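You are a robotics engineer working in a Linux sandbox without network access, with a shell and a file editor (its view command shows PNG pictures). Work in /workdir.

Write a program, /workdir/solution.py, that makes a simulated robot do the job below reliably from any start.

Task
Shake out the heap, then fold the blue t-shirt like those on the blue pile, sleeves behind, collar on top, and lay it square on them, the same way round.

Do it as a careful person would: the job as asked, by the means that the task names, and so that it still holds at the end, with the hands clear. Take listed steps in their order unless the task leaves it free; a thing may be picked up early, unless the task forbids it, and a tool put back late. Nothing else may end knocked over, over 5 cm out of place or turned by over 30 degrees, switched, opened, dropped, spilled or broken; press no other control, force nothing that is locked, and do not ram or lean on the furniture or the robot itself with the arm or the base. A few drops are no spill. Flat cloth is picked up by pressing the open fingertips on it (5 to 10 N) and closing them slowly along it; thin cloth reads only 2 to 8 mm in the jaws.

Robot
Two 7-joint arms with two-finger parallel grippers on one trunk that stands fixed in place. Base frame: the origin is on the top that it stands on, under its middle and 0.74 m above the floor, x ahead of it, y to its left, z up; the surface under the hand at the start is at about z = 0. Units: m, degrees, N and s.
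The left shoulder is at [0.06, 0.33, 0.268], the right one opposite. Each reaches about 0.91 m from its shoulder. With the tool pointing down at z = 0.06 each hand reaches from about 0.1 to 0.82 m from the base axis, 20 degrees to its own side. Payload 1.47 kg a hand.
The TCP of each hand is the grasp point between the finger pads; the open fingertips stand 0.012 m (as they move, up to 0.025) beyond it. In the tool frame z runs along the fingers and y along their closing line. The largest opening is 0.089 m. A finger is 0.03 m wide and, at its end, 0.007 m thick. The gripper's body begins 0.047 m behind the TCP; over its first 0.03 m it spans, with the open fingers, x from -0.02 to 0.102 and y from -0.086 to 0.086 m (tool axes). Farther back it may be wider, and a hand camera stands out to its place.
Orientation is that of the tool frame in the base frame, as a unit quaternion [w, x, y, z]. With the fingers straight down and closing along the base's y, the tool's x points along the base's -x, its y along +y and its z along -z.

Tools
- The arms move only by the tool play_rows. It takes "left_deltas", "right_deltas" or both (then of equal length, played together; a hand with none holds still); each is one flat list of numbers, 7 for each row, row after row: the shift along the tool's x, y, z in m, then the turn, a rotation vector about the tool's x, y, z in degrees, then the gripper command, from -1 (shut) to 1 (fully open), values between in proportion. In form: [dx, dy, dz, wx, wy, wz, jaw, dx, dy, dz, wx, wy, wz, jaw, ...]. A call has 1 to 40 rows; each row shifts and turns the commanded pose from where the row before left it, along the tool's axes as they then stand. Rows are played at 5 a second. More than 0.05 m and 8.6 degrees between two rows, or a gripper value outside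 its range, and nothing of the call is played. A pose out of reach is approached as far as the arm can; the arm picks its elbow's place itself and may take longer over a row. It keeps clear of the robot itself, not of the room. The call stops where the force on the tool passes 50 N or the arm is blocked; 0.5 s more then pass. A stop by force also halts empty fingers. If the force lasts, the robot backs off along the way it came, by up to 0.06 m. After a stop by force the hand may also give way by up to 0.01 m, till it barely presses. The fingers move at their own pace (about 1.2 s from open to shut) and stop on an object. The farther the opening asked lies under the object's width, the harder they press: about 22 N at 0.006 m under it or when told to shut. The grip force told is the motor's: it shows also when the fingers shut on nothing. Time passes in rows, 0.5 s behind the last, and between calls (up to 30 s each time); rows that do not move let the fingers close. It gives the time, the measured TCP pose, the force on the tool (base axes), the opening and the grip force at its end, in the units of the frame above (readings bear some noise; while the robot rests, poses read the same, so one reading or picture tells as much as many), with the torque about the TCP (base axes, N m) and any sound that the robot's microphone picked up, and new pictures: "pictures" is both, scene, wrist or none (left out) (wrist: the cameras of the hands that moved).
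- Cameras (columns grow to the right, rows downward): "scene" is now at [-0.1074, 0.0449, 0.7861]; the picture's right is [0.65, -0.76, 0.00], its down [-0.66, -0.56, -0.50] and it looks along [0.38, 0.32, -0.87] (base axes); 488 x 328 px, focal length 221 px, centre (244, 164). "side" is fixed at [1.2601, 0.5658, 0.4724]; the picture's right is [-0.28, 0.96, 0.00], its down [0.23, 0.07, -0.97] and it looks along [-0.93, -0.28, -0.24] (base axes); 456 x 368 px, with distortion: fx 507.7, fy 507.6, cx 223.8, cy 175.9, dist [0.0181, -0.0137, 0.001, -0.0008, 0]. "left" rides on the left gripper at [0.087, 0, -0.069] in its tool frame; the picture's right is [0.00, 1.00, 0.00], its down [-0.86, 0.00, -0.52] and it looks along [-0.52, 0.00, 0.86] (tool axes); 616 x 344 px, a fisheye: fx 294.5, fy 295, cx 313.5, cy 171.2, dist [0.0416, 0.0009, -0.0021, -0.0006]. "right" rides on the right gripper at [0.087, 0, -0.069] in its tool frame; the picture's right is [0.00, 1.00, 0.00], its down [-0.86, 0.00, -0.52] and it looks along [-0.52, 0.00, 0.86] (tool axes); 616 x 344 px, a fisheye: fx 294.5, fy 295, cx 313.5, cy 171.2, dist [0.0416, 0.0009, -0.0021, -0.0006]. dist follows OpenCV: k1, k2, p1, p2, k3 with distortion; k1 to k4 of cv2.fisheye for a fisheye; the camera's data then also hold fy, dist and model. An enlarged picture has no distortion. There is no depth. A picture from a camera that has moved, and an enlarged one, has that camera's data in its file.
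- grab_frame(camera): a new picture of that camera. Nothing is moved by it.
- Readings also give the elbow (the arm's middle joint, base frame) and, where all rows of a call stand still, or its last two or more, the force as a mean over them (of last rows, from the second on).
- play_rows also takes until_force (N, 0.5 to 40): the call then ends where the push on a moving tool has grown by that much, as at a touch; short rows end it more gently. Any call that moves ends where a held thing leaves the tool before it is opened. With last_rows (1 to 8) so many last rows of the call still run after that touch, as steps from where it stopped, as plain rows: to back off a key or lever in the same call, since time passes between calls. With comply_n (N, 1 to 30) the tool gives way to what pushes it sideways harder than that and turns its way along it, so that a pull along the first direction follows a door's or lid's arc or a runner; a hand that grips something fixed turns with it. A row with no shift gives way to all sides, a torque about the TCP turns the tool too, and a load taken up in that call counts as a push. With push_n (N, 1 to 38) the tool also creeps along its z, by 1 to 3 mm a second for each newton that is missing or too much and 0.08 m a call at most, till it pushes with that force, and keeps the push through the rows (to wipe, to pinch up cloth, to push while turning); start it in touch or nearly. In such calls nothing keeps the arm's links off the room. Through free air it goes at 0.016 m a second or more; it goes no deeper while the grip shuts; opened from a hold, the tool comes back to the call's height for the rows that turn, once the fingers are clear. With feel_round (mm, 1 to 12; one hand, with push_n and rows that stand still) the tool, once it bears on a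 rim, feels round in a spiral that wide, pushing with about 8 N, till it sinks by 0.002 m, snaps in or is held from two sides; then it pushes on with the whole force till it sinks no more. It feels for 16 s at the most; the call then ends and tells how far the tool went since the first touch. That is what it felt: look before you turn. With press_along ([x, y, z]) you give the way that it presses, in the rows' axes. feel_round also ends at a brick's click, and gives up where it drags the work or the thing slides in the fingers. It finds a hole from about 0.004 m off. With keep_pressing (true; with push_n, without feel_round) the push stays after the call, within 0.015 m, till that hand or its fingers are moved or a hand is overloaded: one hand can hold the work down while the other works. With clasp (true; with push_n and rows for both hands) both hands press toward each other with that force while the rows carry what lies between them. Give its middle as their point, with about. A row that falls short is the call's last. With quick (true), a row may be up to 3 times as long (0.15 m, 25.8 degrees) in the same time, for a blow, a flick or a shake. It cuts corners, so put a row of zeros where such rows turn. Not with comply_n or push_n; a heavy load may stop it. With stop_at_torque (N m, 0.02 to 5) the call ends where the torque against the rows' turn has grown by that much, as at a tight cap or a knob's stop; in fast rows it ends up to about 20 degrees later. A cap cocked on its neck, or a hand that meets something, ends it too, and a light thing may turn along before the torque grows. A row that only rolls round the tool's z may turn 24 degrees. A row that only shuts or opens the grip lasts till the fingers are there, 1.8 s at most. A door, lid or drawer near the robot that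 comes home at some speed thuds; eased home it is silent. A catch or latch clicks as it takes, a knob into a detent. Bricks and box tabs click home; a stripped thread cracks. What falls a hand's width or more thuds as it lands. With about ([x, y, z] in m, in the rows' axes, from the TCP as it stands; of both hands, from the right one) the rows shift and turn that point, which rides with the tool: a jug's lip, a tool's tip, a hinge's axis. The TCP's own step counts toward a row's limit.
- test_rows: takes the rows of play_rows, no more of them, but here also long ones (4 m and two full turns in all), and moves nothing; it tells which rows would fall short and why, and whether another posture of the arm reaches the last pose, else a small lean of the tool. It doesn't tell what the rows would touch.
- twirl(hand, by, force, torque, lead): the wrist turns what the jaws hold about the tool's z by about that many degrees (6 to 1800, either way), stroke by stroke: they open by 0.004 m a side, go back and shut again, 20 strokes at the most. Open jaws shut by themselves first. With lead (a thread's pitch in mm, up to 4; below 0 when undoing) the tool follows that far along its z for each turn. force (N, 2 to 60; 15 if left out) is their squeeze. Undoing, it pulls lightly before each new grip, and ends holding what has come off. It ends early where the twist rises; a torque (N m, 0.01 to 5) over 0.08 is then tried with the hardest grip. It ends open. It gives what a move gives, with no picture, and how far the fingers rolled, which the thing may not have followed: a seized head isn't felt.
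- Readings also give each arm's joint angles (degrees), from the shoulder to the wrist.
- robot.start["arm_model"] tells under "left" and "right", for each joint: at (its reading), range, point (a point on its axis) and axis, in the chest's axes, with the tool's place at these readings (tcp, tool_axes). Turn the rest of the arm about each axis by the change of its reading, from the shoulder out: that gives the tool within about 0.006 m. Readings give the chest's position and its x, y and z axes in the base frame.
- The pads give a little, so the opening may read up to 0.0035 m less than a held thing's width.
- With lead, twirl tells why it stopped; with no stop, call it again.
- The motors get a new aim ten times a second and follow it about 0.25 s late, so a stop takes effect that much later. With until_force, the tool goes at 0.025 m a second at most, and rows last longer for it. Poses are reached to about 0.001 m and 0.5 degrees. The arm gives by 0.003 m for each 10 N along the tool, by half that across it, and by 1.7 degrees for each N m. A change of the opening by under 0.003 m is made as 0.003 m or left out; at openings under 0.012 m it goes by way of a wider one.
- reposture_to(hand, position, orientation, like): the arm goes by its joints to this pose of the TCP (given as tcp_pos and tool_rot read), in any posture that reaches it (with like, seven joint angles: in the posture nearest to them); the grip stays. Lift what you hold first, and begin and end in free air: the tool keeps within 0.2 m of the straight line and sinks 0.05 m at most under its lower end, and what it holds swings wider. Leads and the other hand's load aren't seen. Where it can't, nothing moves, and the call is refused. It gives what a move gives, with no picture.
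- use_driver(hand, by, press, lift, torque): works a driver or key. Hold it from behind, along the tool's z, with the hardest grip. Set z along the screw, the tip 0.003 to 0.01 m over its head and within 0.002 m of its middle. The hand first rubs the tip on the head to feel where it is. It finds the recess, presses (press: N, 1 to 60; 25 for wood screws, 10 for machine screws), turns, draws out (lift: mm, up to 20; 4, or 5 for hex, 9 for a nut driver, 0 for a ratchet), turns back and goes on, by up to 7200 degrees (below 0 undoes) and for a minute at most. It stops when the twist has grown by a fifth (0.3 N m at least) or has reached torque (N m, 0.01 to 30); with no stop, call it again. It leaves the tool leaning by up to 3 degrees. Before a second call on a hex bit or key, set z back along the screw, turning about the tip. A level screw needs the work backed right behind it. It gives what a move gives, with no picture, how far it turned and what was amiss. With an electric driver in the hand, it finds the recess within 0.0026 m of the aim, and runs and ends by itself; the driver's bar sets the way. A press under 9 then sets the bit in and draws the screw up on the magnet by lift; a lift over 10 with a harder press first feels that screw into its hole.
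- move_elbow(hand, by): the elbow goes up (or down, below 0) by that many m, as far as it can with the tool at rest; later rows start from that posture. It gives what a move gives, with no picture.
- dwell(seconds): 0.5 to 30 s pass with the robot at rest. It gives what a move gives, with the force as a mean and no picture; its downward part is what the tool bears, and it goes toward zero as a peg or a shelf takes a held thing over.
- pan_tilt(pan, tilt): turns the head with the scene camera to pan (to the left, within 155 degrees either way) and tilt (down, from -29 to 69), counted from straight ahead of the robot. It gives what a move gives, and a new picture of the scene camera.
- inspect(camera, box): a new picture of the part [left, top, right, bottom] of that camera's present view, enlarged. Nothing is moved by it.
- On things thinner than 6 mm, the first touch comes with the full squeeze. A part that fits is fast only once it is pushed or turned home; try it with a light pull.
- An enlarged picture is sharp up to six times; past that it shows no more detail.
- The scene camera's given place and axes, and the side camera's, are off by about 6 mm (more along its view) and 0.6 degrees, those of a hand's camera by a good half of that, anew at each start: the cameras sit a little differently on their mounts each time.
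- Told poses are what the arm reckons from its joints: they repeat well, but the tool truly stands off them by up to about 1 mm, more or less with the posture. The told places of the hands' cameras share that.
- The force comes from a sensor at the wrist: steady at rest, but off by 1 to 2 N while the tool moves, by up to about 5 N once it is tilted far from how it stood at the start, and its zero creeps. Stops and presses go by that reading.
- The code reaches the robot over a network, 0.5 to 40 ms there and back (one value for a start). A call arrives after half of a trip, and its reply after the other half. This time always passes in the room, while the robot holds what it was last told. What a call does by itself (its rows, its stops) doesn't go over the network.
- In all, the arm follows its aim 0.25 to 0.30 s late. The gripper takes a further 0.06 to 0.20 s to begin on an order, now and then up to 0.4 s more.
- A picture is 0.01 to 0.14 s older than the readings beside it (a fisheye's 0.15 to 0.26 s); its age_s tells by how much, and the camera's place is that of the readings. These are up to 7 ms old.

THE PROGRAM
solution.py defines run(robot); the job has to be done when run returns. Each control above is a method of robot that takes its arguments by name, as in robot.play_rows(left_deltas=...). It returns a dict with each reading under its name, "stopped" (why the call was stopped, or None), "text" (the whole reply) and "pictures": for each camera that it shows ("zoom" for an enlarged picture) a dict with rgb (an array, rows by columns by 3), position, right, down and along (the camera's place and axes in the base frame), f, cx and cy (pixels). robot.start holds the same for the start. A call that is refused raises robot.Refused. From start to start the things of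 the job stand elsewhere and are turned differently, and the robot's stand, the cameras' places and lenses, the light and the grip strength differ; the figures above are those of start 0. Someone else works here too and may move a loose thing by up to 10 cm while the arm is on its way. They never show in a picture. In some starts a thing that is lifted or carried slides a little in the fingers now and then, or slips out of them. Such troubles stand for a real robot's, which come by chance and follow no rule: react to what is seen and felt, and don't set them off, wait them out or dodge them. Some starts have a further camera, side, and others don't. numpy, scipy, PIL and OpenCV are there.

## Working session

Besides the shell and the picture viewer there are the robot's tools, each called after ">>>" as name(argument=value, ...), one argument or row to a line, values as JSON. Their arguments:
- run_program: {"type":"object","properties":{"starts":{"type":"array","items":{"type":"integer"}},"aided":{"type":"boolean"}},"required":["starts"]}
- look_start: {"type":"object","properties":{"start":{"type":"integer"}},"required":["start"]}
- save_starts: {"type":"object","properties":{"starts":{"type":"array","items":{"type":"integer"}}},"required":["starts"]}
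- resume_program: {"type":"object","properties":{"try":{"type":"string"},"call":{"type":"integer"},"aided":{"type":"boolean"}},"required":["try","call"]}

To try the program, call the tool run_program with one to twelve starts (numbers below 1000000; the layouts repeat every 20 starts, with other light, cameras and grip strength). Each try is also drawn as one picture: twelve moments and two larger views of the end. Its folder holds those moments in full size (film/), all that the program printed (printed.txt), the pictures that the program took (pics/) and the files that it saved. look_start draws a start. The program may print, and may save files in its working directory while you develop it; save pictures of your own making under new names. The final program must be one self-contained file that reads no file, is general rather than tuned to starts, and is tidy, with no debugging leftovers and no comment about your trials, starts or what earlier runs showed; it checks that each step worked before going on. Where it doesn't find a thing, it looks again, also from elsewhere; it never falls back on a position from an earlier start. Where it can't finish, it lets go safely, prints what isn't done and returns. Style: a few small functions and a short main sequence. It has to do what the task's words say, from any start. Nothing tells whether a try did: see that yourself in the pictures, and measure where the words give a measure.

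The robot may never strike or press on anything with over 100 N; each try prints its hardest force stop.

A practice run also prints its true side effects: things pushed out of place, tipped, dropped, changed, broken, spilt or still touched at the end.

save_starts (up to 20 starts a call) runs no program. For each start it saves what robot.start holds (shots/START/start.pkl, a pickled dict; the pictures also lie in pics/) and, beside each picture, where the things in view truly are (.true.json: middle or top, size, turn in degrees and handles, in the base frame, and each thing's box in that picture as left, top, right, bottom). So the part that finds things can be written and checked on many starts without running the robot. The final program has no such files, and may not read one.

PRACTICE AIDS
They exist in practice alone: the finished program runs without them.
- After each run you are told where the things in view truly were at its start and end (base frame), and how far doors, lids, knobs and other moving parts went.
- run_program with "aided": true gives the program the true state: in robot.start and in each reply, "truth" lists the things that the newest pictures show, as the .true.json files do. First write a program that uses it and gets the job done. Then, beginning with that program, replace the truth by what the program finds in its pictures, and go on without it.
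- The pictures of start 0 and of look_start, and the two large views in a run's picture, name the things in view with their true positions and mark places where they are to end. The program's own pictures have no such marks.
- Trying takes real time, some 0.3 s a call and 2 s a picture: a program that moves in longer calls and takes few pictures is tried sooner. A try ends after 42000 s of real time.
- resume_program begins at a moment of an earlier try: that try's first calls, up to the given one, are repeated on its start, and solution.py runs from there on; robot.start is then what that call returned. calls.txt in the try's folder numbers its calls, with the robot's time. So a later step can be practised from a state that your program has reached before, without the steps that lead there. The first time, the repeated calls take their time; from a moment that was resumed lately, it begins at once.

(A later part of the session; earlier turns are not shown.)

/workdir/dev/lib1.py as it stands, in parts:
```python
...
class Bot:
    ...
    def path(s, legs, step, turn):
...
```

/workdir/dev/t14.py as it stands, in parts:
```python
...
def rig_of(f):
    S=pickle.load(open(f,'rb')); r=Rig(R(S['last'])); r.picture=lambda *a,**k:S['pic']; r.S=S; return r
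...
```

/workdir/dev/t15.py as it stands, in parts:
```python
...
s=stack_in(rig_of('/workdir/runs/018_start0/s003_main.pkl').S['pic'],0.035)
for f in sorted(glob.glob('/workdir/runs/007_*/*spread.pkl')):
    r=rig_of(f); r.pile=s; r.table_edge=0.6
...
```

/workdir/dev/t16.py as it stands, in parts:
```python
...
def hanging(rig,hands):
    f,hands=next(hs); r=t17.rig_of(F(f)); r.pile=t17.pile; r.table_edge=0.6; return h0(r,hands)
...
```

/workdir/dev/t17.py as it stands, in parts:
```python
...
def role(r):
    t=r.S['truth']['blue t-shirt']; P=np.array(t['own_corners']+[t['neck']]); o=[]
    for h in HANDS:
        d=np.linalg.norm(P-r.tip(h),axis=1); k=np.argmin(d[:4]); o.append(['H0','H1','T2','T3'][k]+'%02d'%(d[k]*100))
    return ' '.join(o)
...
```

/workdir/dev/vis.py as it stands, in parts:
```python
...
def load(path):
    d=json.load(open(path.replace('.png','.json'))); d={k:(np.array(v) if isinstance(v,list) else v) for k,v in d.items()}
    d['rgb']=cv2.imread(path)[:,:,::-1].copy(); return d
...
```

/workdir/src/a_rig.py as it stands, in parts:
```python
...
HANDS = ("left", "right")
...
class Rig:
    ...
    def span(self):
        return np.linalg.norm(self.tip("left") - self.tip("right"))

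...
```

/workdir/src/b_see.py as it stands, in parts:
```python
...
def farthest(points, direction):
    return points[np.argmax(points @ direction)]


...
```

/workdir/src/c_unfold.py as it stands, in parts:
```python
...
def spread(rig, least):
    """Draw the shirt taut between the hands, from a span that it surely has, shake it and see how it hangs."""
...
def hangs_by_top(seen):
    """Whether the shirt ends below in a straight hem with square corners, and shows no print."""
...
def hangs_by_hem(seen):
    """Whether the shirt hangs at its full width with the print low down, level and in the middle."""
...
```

```bash
cd /workdir; cat dev/mock.py; cat dev/kin.py | head -70; python - <<'E'
import pickle,glob
s=set()
for f in glob.glob('shots/*/start.pkl'):
    p=pickle.load(open(f,'rb'))['pictures']['scene']; s.add((p['rgb'].shape[:2],round(p['f'])))
print(sorted(s))
E
```

```text
"""kinematic dry run: python dev/mock.py prog.py [start.pkl-like last state]"""
import sys,pickle,numpy as np,os
sys.path.insert(0,'/workdir/dev')
from scipy.spatial.transform import Rotation as Rot
from scipy.optimize import least_squares
import kin
LO=np.array([-360,-117,-360,-11,-360,-97,-360.]);HI=np.array([360,120,360,225,360,180,360.])
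def segd(a,b,c,d):
    t=np.linspace(0,1,8)[:,None]; P=a+(b-a)*t; Q=c+(d-c)*t
    return np.linalg.norm(P[:,None]-Q[None],axis=2).min()
class Refused(Exception): pass
class Mock:
    Refused=Refused
    def __init__(s,last,pics):
        s.q={h:np.array(last[h+'_joint angles'],float) for h in('left','right')}; s.t=last['time']; s.pics=pics; s.n=0
        s.p={h:np.array(last[h+'_tcp_pos']) for h in s.q}; s.R={h:Rot.from_quat(np.roll(last[h+'_tool_rot'],-1)) for h in s.q}
        s.w={h:last[h+'_grip_width'] for h in s.q}; s.start=s.out(); s.start['pictures']=last.get('pictures',{})
    def out(s,**k):
        o=dict(time=round(s.t,1),stopped=None,text='',pictures={})
        for h in s.q:
            o.update({h+'_tcp_pos':s.p[h].round(4).tolist(),h+'_tool_rot':np.roll(s.R[h].as_quat(),1).tolist(),h+'_grip_width':s.w[h],h+'_force':[0,0,0],h+'_torque':[0,0,0],h+'_joint angles':s.q[h].tolist()})
        o.update(k); return o
    def ik(s,h,p,R,q0):
        def f(q):
            P,T=kin.fk(h,q); return np.r_[(P-p)*100,(Rot.from_matrix(T)*R.inv()).as_rotvec()*30,(q-q0)*0.0005,q[2]*0.002]
        r=least_squares(f,q0,method='lm',max_nfev=300); return r.x,np.linalg.norm(r.fun[:6])/100
    def play_rows(s,left_deltas=None,right_deltas=None,quick=False,pictures=None,**kw):
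        D={h:np.reshape(d,(-1,7)) for h,d in(('left',left_deltas),('right',right_deltas)) if d is not None}; n=len(next(iter(D.values()))); s.n+=1; W={}
        def warn(k,v,big=True):
            if k not in W or (v>W[k][0] if big else v<W[k][0]): W[k]=(round(float(v),3),i)
        for i in range(n):
            for h,d in D.items():
                r=d[i]; k=3 if quick else 1
                if np.linalg.norm(r[:3])>0.05*k+1e-9 or np.linalg.norm(r[3:6])>8.6*k+1e-9 and (np.linalg.norm(r[3:5])>1e-6 or abs(r[5])>24): raise Refused(f'row {r}')
                s.p[h]=s.p[h]+s.R[h].apply(r[:3]); s.R[h]=s.R[h]*Rot.from_rotvec(r[3:6],degrees=True); s.w[h]=max(0.005,(r[6]+1)*0.0445)
                q,e=s.ik(h,s.p[h],s.R[h],s.q[h]); dq=abs(q-s.q[h]).max(); s.q[h]=q
                if e>0.003: warn(h+' short',e)
                if dq>42: warn(h+' dq',dq)
                ex=kin.fk(h,q,True)[2][3][0]
                if ex<-0.125: warn(h+' elbow x',ex,False)
                if q[3]>177: warn(h+' J4',q[3])
                if abs(q[6])>175: warn(h+' J7',abs(q[6]))
            A={}
            for h in s.q:
                P,T,pts,_=kin.fk(h,s.q[h],True); A[h]=[(pts[0]*[1,1,0],pts[0],.063),(pts[0],pts[3],.055),(pts[3],pts[5],.05),(pts[5],pts[6],.045),(pts[6],P-T[:,2]*.08,.045),(P-T[:,2]*.06-T[:,1]*.065,P-T[:,2]*.06+T[:,1]*.065,.022),(P-T[:,2]*.07,P-T[:,2]*.07+T[:,0]*.09,.022),(P-T[:,2]*.05,P+T[:,2]*.01,.016)]
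            d=min(segd(a,b,c,e)-r-t for a,b,r in A['left'] for c,e,t in A['right'])
            if d<0.04: warn('gap',d,False)
        s.t+=n*0.2+0.5
        if W: print(f'call {s.n} t={s.t:.1f} rows {n}',W,{h:s.p[h].round(2).tolist() for h in D})
        return s.out()
    def reposture_to(s,hand,position,orientation,like=None):
        s.p[hand]=np.array(position); s.R[hand]=Rot.from_quat(np.roll(orientation,-1)); s.q[hand],_=s.ik(hand,s.p[hand],s.R[hand],np.array(like)); s.t+=4; return s.out()
    def pic(s): return s.out(pictures={'scene':s.pics(s)})
    def grab_frame(s,camera): return s.pic()
    def inspect(s,camera,box): return s.pic()
    def pan_tilt(s,pan,tilt): return s.pic()
    def dwell(s,seconds): s.t+=seconds; return s.out()
def synth(polys,base):
    import cv2,vis
    pic=dict(base); im=np.zeros_like(base['rgb']); im[:]=(170,165,140)
    for P in polys:
        P=np.array(P,float); P=np.c_[P,np.zeros(len(P))] if P.shape[1]==2 else P
        cv2.fillPoly(im,[np.round((vis.project(pic,P)-.5)*16).astype(np.int32)],(60,100,180),shift=4)
    pic['rgb']=im; return pic
import numpy as np, pickle
from scipy.spatial.transform import Rotation as Rot
from scipy.optimize import least_squares
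S=pickle.load(open('/workdir/shots/0/start.pkl','rb'))
def fk(h,q,full=False):
    m=S['arm_model'][h]; R=np.eye(3); t=np.zeros(3); pts=[]; axs=[]
    for p,a,d in zip(np.array(m['point']),np.array(m['axis']),np.radians(np.array(q)-m['at'])):
        pts.append(R@p+t+[0,0,0.268]); axs.append(R@a)
        Q=Rot.from_rotvec(a/np.linalg.norm(a)*d).as_matrix()
        t=t+R@(p-Q@p); R=R@Q
    P=R@m['tcp']+t+[0,0,0.268]; T=R@np.array(m['tool_axes']).T
    return (P,T,np.array(pts),np.array(axs)) if full else (P,T)
if __name__=='__main__':
    np.set_printoptions(precision=4,suppress=True)
    for h in ('left','right'):
        P,T,pts,axs=fk(h,np.zeros(7),True); print(h,P,'\n',T,'\n',pts,'\n',axs)
    print(fk('left',[-43.9, -58.7, 53.9, 144.5, 44.1, 82.9, 164.3],True))
    print(fk('right',[67.6, -73.3, -41.5, 99.4, -57.8, 131.4, -173.1],True))
[((328, 488), 185), ((328, 488), 186), ((328, 488), 187), ((328, 488), 189), ((328, 488), 192), ((328, 488), 194), ((328, 488), 195), ((328, 488), 201), ((328, 488), 202), ((328, 488), 203), ((328, 488), 206), ((328, 488), 215), ((328, 488), 220), ((328, 488), 221), ((328, 488), 222), ((328, 488), 227), ((328, 488), 230), ((328, 488), 231), ((328, 488), 235), ((328, 488), 238), ((328, 488), 245), ((328, 488), 247), ((328, 488), 248)]
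```

```bash
cd /workdir; grep -E "^(trail|halve|pinch)" runs/020_start79/log.txt runs/020_start76/log.txt | cut -c14-230; python - <<'E'
import pickle,glob,numpy as np
for d in ('020_start79','020_start76'):
  for f in sorted(glob.glob(f'runs/{d}/s*.pkl'))[3:18]:
    S=pickle.load(open(f,'rb')); l=S['last']; t=S['truth'].get('blue t-shirt',{})
    print(f[14:-4],l['time'],np.round(l['left_joint angles']).astype(int).tolist()[:4],np.round(l['right_joint angles']).astype(int).tolist()[:4],t.get('neck'))
E
```

```text
t79/log.txt:pinch t=22.5 w=0.0601,0.0328 ->False
t79/log.txt:pinch t=34.7 w=0.0601,0.0055 ->True
t79/log.txt:pinch t=55.3 w=0.0033,0.0053 ->True
t79/log.txt:pinch t=73.0 w=0.0033,0.0068 ->True
t79/log.txt:trail t=87.4 w=0.0033,0.0059 ->None span=0.697 depth=0.360 slack=0.130 rest=0.050 leeway=0.040 tilt=0.000 beyond=0.667 height=0.230 _=0 excess=-0.089
t79/log.txt:pinch t=102.4 w=0.0033,0.0044 ->True
t79/log.txt:trail t=127.9 w=0.0033,0.0035 ->None span=0.398 depth=0.632 slack=0.310 rest=0.290 leeway=0.008 tilt=0.000 beyond=0.667 height=0.441 _=4 excess=0.012
t79/log.txt:halve t=127.9 w=0.0033,0.0035 ->None span=0.398
t79/log.txt:pinch t=145.8 w=0.0033,0.004 ->True
t79/log.txt:trail t=162.8 w=0.0033,0.004 ->None span=0.747 depth=0.449 slack=0.130 rest=0.050 leeway=0.040 tilt=0.000 beyond=0.667 height=0.319 _=0 excess=-0.107
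t79/log.txt:pinch t=177.1 w=0.0033,0.004 ->True
t76/log.txt:pinch t=25.8 w=0.0596,0.0104 ->True
t76/log.txt:pinch t=43.4 w=0.004,0.0092 ->True
t76/log.txt:pinch t=64.3 w=0.004,0.0056 ->True
t76/log.txt:trail t=81.7 w=0.0036,0.0044 ->None span=0.712 depth=0.388 slack=0.130 rest=0.050 leeway=0.040 tilt=0.000 beyond=0.668 height=0.258 _=0 excess=-0.056
t76/log.txt:pinch t=94.7 w=0.0036,0.004 ->True
t76/log.txt:trail t=111.5 w=0.0036,0.0036 ->None span=0.634 depth=0.515 slack=0.130 rest=0.050 leeway=0.040 tilt=-0.037 beyond=0.668 height=0.385 _=0 excess=-0.160
t76/log.txt:pinch t=125.8 w=0.0044,0.0044 ->True
t76/log.txt:trail t=146.8 w=0.0036,0.0044 ->None span=0.402 depth=0.657 slack=0.310 rest=0.290 leeway=0.008 tilt=0.000 beyond=0.668 height=0.473 _=4 excess=0.012
t76/log.txt:halve t=146.8 w=0.0036,0.0044 ->None span=0.402
79/s004_find 16.1 [-16, -20, -4, 120] [-17, -21, -3, 120] [0.249, 0.184, 0.005]
79/s005_find 28.8 [-16, -20, -4, 120] [-16, -20, -4, 120] [0.25, 0.193, 0.004]
79/s006_dangle 42.0 [-16, -21, -4, 120] [4, -3, 48, 55] [0.427, 0.072, 0.628]
79/s007_find 46.4 [-16, -21, -3, 120] [-6, -17, 15, 150] [0.394, -0.221, 0.004]
79/s008_dangle 63.5 [7, -3, 45, 55] [-20, -21, 0, 120] [0.302, -0.145, 0.161]
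79/s009_find 67.0 [30, -41, -20, 109] [-20, -21, 0, 120] [0.392, 0.205, 0.004]
79/s010_spread 80.5 [44, -35, -37, 74] [18, -25, -35, 72] [0.439, -0.329, 0.758]
79/s011_trail 87.4 [47, -15, -28, 159] [20, -13, 0, 159] [0.283, -0.257, 0.024]
79/s012_find 92.5 [47, -15, -29, 159] [2, -21, -18, 120] [0.284, -0.259, 0.02]
79/s013_spread 113.5 [52, -38, -23, 86] [47, -36, -21, 85] [0.438, 0.019, 0.153]
79/s014_trail 120.2 [57, -34, -25, 130] [51, -32, -21, 130] [0.621, -0.053, -0.099]
79/s015_trail 121.8 [57, -33, -25, 130] [50, -32, -20, 130] [0.613, -0.052, -0.058]
79/s016_trail 123.9 [57, -34, -25, 130] [50, -32, -20, 130] [0.581, -0.055, 0.002]
79/s017_trail 125.9 [57, -33, -25, 130] [50, -32, -20, 130] [0.581, -0.055, 0.002]
79/s018_trail 127.9 [56, -33, -24, 130] [51, -32, -21, 130] [0.58, -0.055, 0.002]
76/s004_find 19.0 [-16, -21, -4, 120] [-16, -20, -3, 120] [0.328, 0.187, 0.087]
76/s005_dangle 32.6 [-16, -20, -4, 120] [9, -3, 44, 55] [0.376, 0.149, 0.72]
76/s006_find 37.2 [-16, -20, -4, 120] [-13, -11, 22, 153] [0.356, -0.192, 0.027]
76/s007_dangle 51.7 [4, -5, 48, 56] [-27, -20, 6, 120] [0.373, -0.064, 0.531]
76/s008_find 55.5 [15, -34, -9, 121] [-27, -20, 6, 120] [0.401, 0.311, 0.064]
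76/s009_spread 75.3 [33, -29, -40, 71] [12, -22, -35, 70] [0.446, 0.195, 0.527]
76/s010_trail 81.7 [36, -14, -17, 159] [17, -13, 3, 159] [0.366, 0.201, 0.002]
76/s011_find 86.1 [36, -14, -17, 159] [-1, -20, -16, 119] [0.366, 0.201, 0.002]
76/s012_spread 103.9 [48, -37, -33, 77] [54, -40, -33, 77] [0.443, 0.019, 0.655]
76/s013_trail 111.5 [69, -21, -52, 159] [72, -23, -56, 159] [0.224, -0.026, 0.015]
76/s014_find 116.9 [49, -38, -50, 118] [52, -39, -52, 118] [0.224, -0.026, 0.015]
76/s015_spread 133.5 [83, -47, -26, 84] [81, -46, -26, 84] [0.44, 0.006, 0.132]
76/s016_trail 139.1 [84, -46, -42, 130] [84, -45, -42, 129] [0.596, -0.021, -0.096]
76/s017_trail 140.7 [84, -46, -42, 130] [84, -46, -42, 130] [0.621, -0.022, -0.062]
76/s018_trail 142.8 [84, -46, -42, 130] [84, -45, -42, 130] [0.584, -0.017, 0.002]
```

```bash
cd /workdir; cat > dev/t19.py <<'E'
import sys; sys.path.insert(0,'/workdir/dev'); from t17 import *
for f in sorted(glob.glob('/workdir/runs/007_*/*spread.pkl')+glob.glob('/workdir/runs/019_*/*spread.pkl')+glob.glob('/workdir/runs/020_*/*spread.pkl')):
    r=rig_of(f); r.pile=pile; r.table_edge=0.6
    try: s=hanging(r,HANDS)
    except Miss: continue
    ro=role(r); low=farthest(s.points,[0,-1]); P=s.points
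    row=lambda z,h=0.04:P[abs(P[:,1]-z)<h,0].mean()
    k='HEM' if hangs_by_hem(s) else 'TOP' if hangs_by_top(s) else '   '
    lg=np.median(s.logo,axis=0) if len(s.logo)>90 else [np.nan]*2
    want='L' if ro[0]=='T' and ro[5]=='H' else 'R' if ro[0]=='H' and ro[5]=='T' else '-'
    sg=1 if want=='L' else -1
    print(f[14:-11].replace('_start','_').replace('/s','/').ljust(10),ro,k,want,'sp%.2f d%.2f n%3d lg%5.2f,%5.2f ly%5.2f row%6.3f rel%6.3f all%6.3f'%(r.span(),-low[1],len(s.logo),sg*lg[0],lg[1],-sg*low[0],sg*row(-0.2),sg*(row(low[1]+0.18)-low[0]),sg*P[:,0].mean()))
E
python dev/t19.py > /tmp/t19.txt; grep -c . /tmp/t19.txt; awk '$4=="L"||$4=="R"' /tmp/t19.txt | sort -k6,6 | cut -c1-100
```

```text
125
020_69/009 H002 T211     R sp0.62 d0.26 n  0 lg  nan,  nan ly-0.13 row 0.120 rel-0.002 all 0.135
007_7/004  H002 T200     R sp0.63 d0.31 n  0 lg  nan,  nan ly 0.06 row-0.067 rel 0.002 all-0.053
019_47/020 H003 T207     R sp0.62 d0.32 n  0 lg  nan,  nan ly 0.06 row 0.009 rel 0.061 all-0.003
019_43/019 H100 T302     R sp0.68 d0.33 n  0 lg  nan,  nan ly 0.02 row-0.016 rel 0.010 all-0.017
019_48/012 H102 T315     R sp0.61 d0.33 n  0 lg  nan,  nan ly 0.06 row-0.016 rel 0.067 all-0.014
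019_48/019 H102 T315     R sp0.60 d0.33 n  2 lg  nan,  nan ly 0.04 row-0.020 rel 0.046 all-0.014
007_3/010  T218 H000     L sp0.69 d0.34 n  0 lg  nan,  nan ly-0.04 row 0.017 rel-0.000 all 0.012
020_67/009 H008 T218     R sp0.57 d0.34 n  0 lg  nan,  nan ly-0.09 row 0.077 rel-0.048 all 0.056
019_42/009 T200 H011     L sp0.62 d0.35 n622 lg 0.01,-0.13 ly 0.26 row-0.033 rel 0.240 all-0.041
019_48/009 H102 T315     R sp0.68 d0.35 n  0 lg  nan,  nan ly-0.00 row 0.031 rel 0.042 all 0.014
019_49/012 H002 T202     R sp0.64 d0.35 n  0 lg  nan,  nan ly 0.09 row 0.049 rel 0.145 all 0.032
020_64/009 H103 T322     R sp0.64 d0.35 n  0 lg  nan,  nan ly 0.14 row 0.028 rel 0.161 all 0.002
007_7/007  H002 T200     R sp0.70 d0.36 n 19 lg  nan,  nan ly 0.13 row 0.029 rel 0.165 all 0.015
020_62/018 T208 H002     L sp0.70 d0.36 n  0 lg  nan,  nan ly 0.04 row 0.027 rel 0.066 all 0.017
020_79/010 H101 T315     R sp0.70 d0.36 n  0 lg  nan,  nan ly 0.07 row 0.000 rel 0.087 all 0.013
007_10/004 H001 T201     R sp0.66 d0.37 n 24 lg  nan,  nan ly 0.09 row 0.052 rel 0.144 all 0.022
019_45/012 H001 T202     R sp0.69 d0.37 n  3 lg  nan,  nan ly 0.06 row 0.037 rel 0.102 all 0.028
007_0/004  H004 T200     R sp0.69 d0.38 n  0 lg  nan,  nan ly 0.14 row 0.044 rel 0.178 all 0.024
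019_47/012 H001 T214     R sp0.69 d0.38 n  0 lg  nan,  nan ly 0.03 row 0.029 rel 0.056 all 0.033
019_47/015 H001 T210     R sp0.69 d0.38 n  0 lg  nan,  nan ly-0.00 row 0.033 rel 0.030 all 0.025
019_49/009 H001 T202     R sp0.66 d0.38 n  0 lg  nan,  nan ly 0.04 row 0.074 rel 0.119 all 0.052
020_67/018 T201 H001     L sp0.51 d0.38 n  0 lg  nan,  nan ly 0.07 row-0.069 rel-0.003 all-0.058
007_2/012  H101 T303     R sp0.69 d0.39 n350 lg 0.09,-0.16 ly 0.10 row 0.052 rel 0.153 all 0.025
007_5/006  T202 H001     L sp0.70 d0.39 n252 lg 0.12,-0.16 ly 0.14 row 0.040 rel 0.177 all 0.016
019_40/007 H002 T202     R sp0.71 d0.39 n  1 lg  nan,  nan ly 0.10 row 0.047 rel 0.149 all 0.014
019_50/007 H001 T202     R sp0.71 d0.39 n  0 lg  nan,  nan ly 0.11 row 0.062 rel 0.169 all 0.031
020_72/007 H003 T202     R sp0.70 d0.39 n  0 lg  nan,  nan ly 0.12 row 0.058 rel 0.174 all 0.027
020_76/009 T200 H002     L sp0.71 d0.39 n419 lg 0.09,-0.16 ly 0.19 row 0.036 rel 0.218 all 0.010
007_1/004  H002 T202     R sp0.66 d0.40 n  0 lg  nan,  nan ly 0.09 row 0.073 rel 0.163 all 0.034
007_20/004 H002 T202     R sp0.71 d0.40 n  0 lg  nan,  nan ly 0.08 row 0.053 rel 0.137 all 0.020
007_21/004 H002 T202     R sp0.67 d0.40 n 37 lg  nan,  nan ly 0.09 row 0.053 rel 0.142 all 0.017
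019_41/017 H102 T300     R sp0.68 d0.40 n225 lg 0.12,-0.18 ly 0.09 row 0.050 rel 0.145 all 0.028
019_43/009 H001 T201     R sp0.72 d0.40 n  0 lg  nan,  nan ly 0.08 row 0.050 rel 0.129 all 0.032
019_45/009 H001 T202     R sp0.70 d0.40 n  0 lg  nan,  nan ly 0.05 row 0.049 rel 0.101 all 0.038
019_52/007 H003 T202     R sp0.70 d0.40 n  0 lg  nan,  nan ly 0.11 row 0.058 rel 0.166 all 0.024
020_62/009 T201 H002     L sp0.71 d0.40 n  0 lg  nan,  nan ly 0.16 row 0.040 rel 0.193 all 0.003
020_68/011 H100 T327     R sp0.66 d0.40 n  0 lg  nan,  nan ly 0.17 row 0.016 rel 0.182 all-0.010
007_30/004 H001 T201     R sp0.70 d0.41 n  0 lg  nan,  nan ly 0.10 row 0.049 rel 0.149 all 0.014
007_32/004 H008 T201     R sp0.68 d0.41 n  0 lg  nan,  nan ly 0.01 row 0.027 rel 0.039 all 0.017
019_41/007 H000 T203     R sp0.69 d0.41 n  0 lg  nan,  nan ly 0.12 row 0.054 rel 0.173 all 0.019
019_41/013 H101 T302     R sp0.68 d0.41 n247 lg 0.08,-0.21 ly 0.13 row 0.033 rel 0.161 all 0.007
019_47/009 H005 T214     R sp0.60 d0.41 n  0 lg  nan,  nan ly-0.02 row 0.063 rel 0.058 all 0.035
019_50/016 H107 T309     R sp0.75 d0.41 n  0 lg  nan,  nan ly 0.09 row-0.005 rel 0.092 all 0.004
020_64/015 H103 T328     R sp0.64 d0.41 n  0 lg  nan,  nan ly 0.23 row 0.012 rel 0.241 all-0.015
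020_72/013 H003 T201     R sp0.68 d0.41 n  0 lg  nan,  nan ly 0.10 row 0.030 rel 0.116 all 0.001
020_73/011 T300 H103     L sp0.64 d0.41 n  0 lg  nan,  nan ly 0.16 row 0.018 rel 0.168 all-0.009
007_2/009  H101 T301     R sp0.63 d0.42 n657 lg 0.11,-0.18 ly 0.10 row 0.057 rel 0.157 all 0.029
019_40/021 H003 T209     R sp0.49 d0.42 n  2 lg  nan,  nan ly-0.20 row 0.063 rel-0.129 all 0.050
019_52/017 H110 T308     R sp0.70 d0.42 n  0 lg  nan,  nan ly 0.08 row 0.005 rel 0.088 all 0.008
020_63/012 H102 T304     R sp0.67 d0.42 n  0 lg  nan,  nan ly 0.04 row 0.068 rel 0.120 all 0.056
020_65/011 T302 H102     L sp0.59 d0.42 n  0 lg  nan,  nan ly 0.04 row 0.021 rel 0.073 all 0.025
020_70/013 H002 T201     R sp0.72 d0.42 n  0 lg  nan,  nan ly 0.05 row 0.062 rel 0.118 all 0.048
007_12/004 H001 T202     R sp0.69 d0.43 n  0 lg  nan,  nan ly 0.10 row 0.055 rel 0.150 all 0.023
019_43/015 H105 T302     R sp0.63 d0.43 n369 lg 0.08,-0.23 ly 0.13 row 0.035 rel 0.167 all 0.020
019_50/013 H107 T303     R sp0.63 d0.43 n238 lg 0.13,-0.24 ly-0.04 row 0.043 rel 0.010 all 0.028
019_44/009 H101 T319     R sp0.65 d0.44 n  0 lg  nan,  nan ly 0.10 row 0.026 rel 0.075 all 0.001
019_46/009 T201 H002     L sp0.74 d0.44 n300 lg 0.11,-0.17 ly 0.12 row 0.045 rel 0.165 all 0.024
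020_69/015 H001 T200     R sp0.70 d0.44 n  0 lg  nan,  nan ly 0.08 row 0.034 rel 0.117 all 0.011
019_44/019 T201 H000     L sp0.75 d0.45 n228 lg 0.14,-0.19 ly 0.10 row 0.065 rel 0.179 all 0.045
019_45/019 T202 H003     L sp0.74 d0.45 n415 lg 0.12,-0.21 ly 0.14 row 0.020 rel 0.163 all 0.002
019_52/013 H110 T301     R sp0.64 d0.45 n280 lg 0.12,-0.24 ly 0.11 row 0.033 rel 0.148 all 0.015
020_79/021 H101 T301     R sp0.75 d0.45 n  0 lg  nan,  nan ly 0.14 row 0.053 rel 0.190 all 0.030
019_49/018 H103 T302     R sp0.69 d0.46 n245 lg 0.13,-0.24 ly 0.09 row 0.042 rel 0.158 all 0.032
020_63/018 H102 T300     R sp0.71 d0.46 n560 lg 0.08,-0.22 ly 0.18 row 0.040 rel 0.219 all 0.014
019_44/015 T200 H000     L sp0.69 d0.47 n230 lg 0.13,-0.23 ly 0.11 row 0.033 rel 0.144 all 0.029
019_42/021 T300 H101     L sp0.68 d0.48 n 17 lg  nan,  nan ly-0.12 row 0.087 rel-0.008 all 0.070
020_69/024 T201 H001     L sp0.67 d0.48 n578 lg 0.12,-0.22 ly 0.10 row 0.068 rel 0.200 all 0.065
020_65/017 T301 H106     L sp0.61 d0.49 n  0 lg  nan,  nan ly 0.20 row 0.013 rel 0.187 all-0.013
007_21/007 H002 T304     R sp0.45 d0.53 n689 lg 0.16,-0.21 ly-0.16 row 0.027 rel-0.067 all 0.047
007_30/007 H001 T304     R sp0.49 d0.54 n539 lg 0.14,-0.22 ly-0.14 row 0.042 rel-0.042 all 0.064
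007_5/009  T307 H001     L sp0.44 d0.54 n  0 lg  nan,  nan ly-0.16 row 0.040 rel-0.027 all 0.070
020_67/012 H010 T300     R sp0.55 d0.58 n456 lg 0.04,-0.26 ly 0.15 row 0.038 rel 0.141 all 0.008
007_3/013  T301 H000     L sp0.53 d0.60 n  0 lg  nan,  nan ly-0.08 row 0.009 rel-0.050 all 0.013
019_49/014 H002 T303     R sp0.37 d0.61 n519 lg 0.10,-0.31 ly-0.04 row 0.041 rel 0.056 all 0.056
020_65/014 T200 H104     L sp0.52 d0.61 n560 lg 0.05,-0.28 ly 0.12 row-0.012 rel 0.115 all-0.019
019_41/019 H101 T204     R sp0.38 d0.62 n  0 lg  nan,  nan ly-0.12 row 0.043 rel-0.031 all 0.059
007_12/007 H001 T304     R sp0.42 d0.63 n 68 lg  nan,  nan ly-0.10 row 0.025 rel-0.025 all 0.041
007_7/010  H002 T305     R sp0.40 d0.63 n710 lg 0.09,-0.31 ly-0.01 row 0.064 rel 0.095 all 0.071
019_43/011 H001 T303     R sp0.43 d0.63 n472 lg 0.12,-0.31 ly-0.04 row 0.036 rel 0.040 all 0.047
019_44/013 T313 H000     L sp0.50 d0.63 n  0 lg  nan,  nan ly-0.27 row 0.024 rel-0.126 all 0.048
019_50/009 H001 T303     R sp0.39 d0.63 n613 lg 0.13,-0.31 ly-0.06 row 0.049 rel 0.063 all 0.072
019_52/009 H003 T302     R sp0.41 d0.63 n647 lg 0.11,-0.32 ly-0.05 row 0.031 rel 0.046 all 0.047
007_20/007 H002 T304     R sp0.41 d0.64 n308 lg 0.12,-0.36 ly-0.08 row 0.032 rel 0.013 all 0.046
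019_40/009 H002 T302     R sp0.43 d0.64 n746 lg 0.09,-0.32 ly-0.01 row 0.031 rel 0.082 all 0.042
019_40/019 H003 T303     R sp0.38 d0.64 n798 lg 0.08,-0.36 ly 0.01 row-0.001 rel-0.035 all-0.013
019_41/009 H000 T302     R sp0.41 d0.64 n467 lg 0.10,-0.32 ly-0.02 row 0.025 rel 0.071 all 0.042
019_44/021 T303 H000     L sp0.44 d0.64 n  0 lg  nan,  nan ly-0.18 row 0.012 rel-0.148 all 0.026
020_72/010 H003 T301     R sp0.46 d0.66 n608 lg 0.07,-0.32 ly 0.01 row-0.004 rel 0.041 all-0.005
020_63/015 H102 T200     R sp0.50 d0.67 n  0 lg  nan,  nan ly-0.02 row 0.022 rel 0.004 all 0.020
020_69/018 H001 T301     R sp0.49 d0.67 n619 lg 0.09,-0.33 ly 0.03 row 0.038 rel 0.076 all 0.036
020_79/024 H101 T200     R sp0.51 d0.67 n  3 lg  nan,  nan ly-0.03 row 0.038 rel 0.019 all 0.040
019_45/016 T202 H103     L sp0.53 d0.68 n766 lg 0.14,-0.33 ly-0.09 row 0.029 rel 0.037 all 0.046
020_69/012 H001 T300     R sp0.50 d0.68 n599 lg 0.10,-0.34 ly 0.01 row-0.008 rel 0.046 all 0.001
020_62/012 T300 H002     L sp0.47 d0.69 n  0 lg  nan,  nan ly 0.00 row 0.012 rel 0.049 all 0.016
020_62/021 T300 H002     L sp0.50 d0.69 n  2 lg  nan,  nan ly-0.02 row-0.004 rel 0.011 all 0.004
020_70/016 H002 T301     R sp0.50 d0.72 n724 lg 0.15,-0.35 ly-0.11 row 0.012 rel-0.042 all 0.016
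```

```bash
cd /workdir; grep -E "HEM|TOP" /tmp/t19.txt | cut -c1-70; cat dev/walls.py dev/orth.py; python dev/walls.py 5 260 runs/020_start76/s015* runs/020_start79/s013* runs/019_start44/s011* runs/020_start64/s012* runs/020_start70/s010*
```

```text
007_0/007  T302 T200 TOP - sp0.57 d0.43 n  0 lg  nan,  nan ly-0.16 row
007_1/007  T303 T202 TOP - sp0.56 d0.41 n  0 lg  nan,  nan ly-0.05 row
007_10/007 T303 T201 TOP - sp0.57 d0.42 n  3 lg  nan,  nan ly-0.15 row
007_2/006  T200 T301 TOP - sp0.62 d0.42 n  0 lg  nan,  nan ly 0.11 row
007_2/015  T202 T303 TOP - sp0.57 d0.43 n  0 lg  nan,  nan ly-0.10 row
019_40/011 T216 T303 TOP - sp0.49 d0.63 n 13 lg  nan,  nan ly 0.20 row
019_40/017 T201 T303 TOP - sp0.69 d0.47 n  0 lg  nan,  nan ly-0.15 row
019_41/011 T215 T301 TOP - sp0.48 d0.64 n  0 lg  nan,  nan ly 0.18 row
019_41/021 T309 T205 TOP - sp0.50 d0.55 n  0 lg  nan,  nan ly 0.14 row
019_42/011 T200 T301 TOP - sp0.63 d0.47 n  0 lg  nan,  nan ly 0.17 row
019_43/013 T214 T302 TOP - sp0.48 d0.63 n  0 lg  nan,  nan ly 0.16 row
019_44/011 H101 H000 HEM - sp0.46 d0.71 n615 lg-0.00,-0.49 ly-0.06 row
019_44/023 T303 T211 TOP - sp0.49 d0.54 n  0 lg  nan,  nan ly-0.06 row
019_45/021 T202 T302 TOP - sp0.59 d0.47 n  2 lg  nan,  nan ly 0.12 row
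019_46/011 T201 T302 TOP - sp0.59 d0.44 n  0 lg  nan,  nan ly 0.10 row
019_49/016 T215 T303 TOP - sp0.48 d0.63 n  0 lg  nan,  nan ly 0.13 row
019_50/011 T213 T303 TOP - sp0.48 d0.61 n 32 lg  nan,  nan ly 0.14 row
019_52/011 T214 T302 TOP - sp0.48 d0.65 n  0 lg  nan,  nan ly 0.18 row
020_67/015 T200 T300 TOP - sp0.65 d0.56 n  0 lg  nan,  nan ly-0.01 row
020_69/021 T200 T301 TOP - sp0.64 d0.59 n  0 lg  nan,  nan ly-0.22 row
020_70/007 T301 T203 TOP - sp0.63 d0.44 n  0 lg  nan,  nan ly-0.19 row
020_76/012 T200 T300 TOP - sp0.63 d0.55 n  0 lg  nan,  nan ly-0.17 row
020_76/015 H101 H002 HEM - sp0.42 d0.66 n446 lg-0.01,-0.48 ly-0.07 row
020_79/013 H101 H002 HEM - sp0.42 d0.63 n681 lg-0.02,-0.46 ly-0.05 row
import sys,pickle,cv2,re,os,numpy as np
sys.path.insert(0,'/workdir/dev'); from mont import mont; from vis import project
def wall(f,res=0.002):
    d=pickle.load(open(f,'rb')); pic=d['pic']; L=d['last']; P={h:np.array(L[h+'_tcp_pos']) for h in('left','right')}
    hi=max(P.values(),key=lambda p:p[2]); x=hi[0]+0.02
    Z,Y=np.meshgrid(np.arange(0.85,0.0,-res),np.arange(0.45,-0.45,-res),indexing='ij')
    uv=project(pic,np.stack([np.full_like(Y,x),Y,Z],-1)).astype(np.float32)-0.5
    im=cv2.remap(np.ascontiguousarray(pic['rgb'][:,:,::-1]),uv[...,0],uv[...,1],cv2.INTER_LINEAR)
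    px=lambda y,z:(int((0.45-y)/res),int((0.85-z)/res))
    t=d['truth'].get('blue t-shirt')
    if t:
        for Q,c in zip(t['own_corners']+[t['neck']],[(0,0,255),(0,128,255),(0,255,0),(255,255,0),(255,0,255)]): cv2.circle(im,px(Q[1],Q[2]),6,c,2)
    cv2.putText(im,re.search(r'(\d+_start\d+)',f).group(1).replace('start','')+' '+os.path.basename(f)[2:-4]+' %.2f'%(P['left']-P['right'])[1],(3,420),0,0.8,(0,255,255),2)
    return im
if __name__=='__main__':
    cols,w=int(sys.argv[1]),int(sys.argv[2]); mont([wall(f) for f in sys.argv[3:]],'/workdir/v/m.png',cols,w)
import sys,pickle,cv2,re,os,numpy as np
sys.path.insert(0,'/workdir/dev'); from mont import mont; from vis import project
def orth(f,z=0.003,res=0.001,x=(0.0,0.7),y=(-0.45,0.72),marks=True):
    d=pickle.load(open(f,'rb')); pic=d['pic']
    GX,GY=np.meshgrid(np.arange(x[1],x[0],-res),np.arange(y[1],y[0],-res),indexing='ij')
    uv=project(pic,np.stack([GX,GY,np.full_like(GX,z)],-1)).astype(np.float32)-0.5
    im=cv2.remap(np.ascontiguousarray(pic['rgb'][:,:,::-1]),uv[...,0],uv[...,1],cv2.INTER_CUBIC)
    px=lambda X,Y:(int((y[1]-Y)/res),int((x[1]-X)/res))
    for X in np.arange(0,0.71,0.1):
        for Y in np.arange(-0.7,0.71,0.1):
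            cv2.drawMarker(im,px(X,Y),(0,0,0) if abs(Y)>1e-6 else (0,0,255),cv2.MARKER_CROSS,7,1)
    t=d['truth'].get('blue t-shirt')
    if t and marks:
        for P,c in zip(t['own_corners']+[t['neck']],[(0,0,255),(0,128,255),(0,255,0),(255,255,0),(255,0,255)]): cv2.circle(im,px(*P[:2]),5,c,1)
    cv2.putText(im,re.search(r'(\d+_start\d+)',f).group(1)+' '+os.path.basename(f)[1:-4],(3,20),0,0.7,(0,255,255),2)
    return im
if __name__=='__main__':
    cols,w=int(sys.argv[1]),int(sys.argv[2]); mont([orth(f) for f in sys.argv[3:]],'/workdir/v/m.png',cols,w)
```

View /workdir/v/m.png

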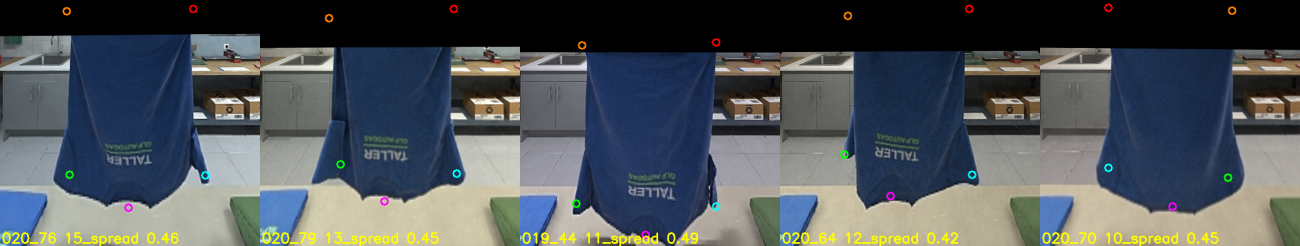

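```bash
cd /workdir; python dev/orth.py 3 520 runs/020_start76/s017* runs/020_start76/s018* runs/020_start76/s013* runs/020_start79/s015* runs/020_start79/s016* runs/020_start70/s009*
```

```text
(no output)
```

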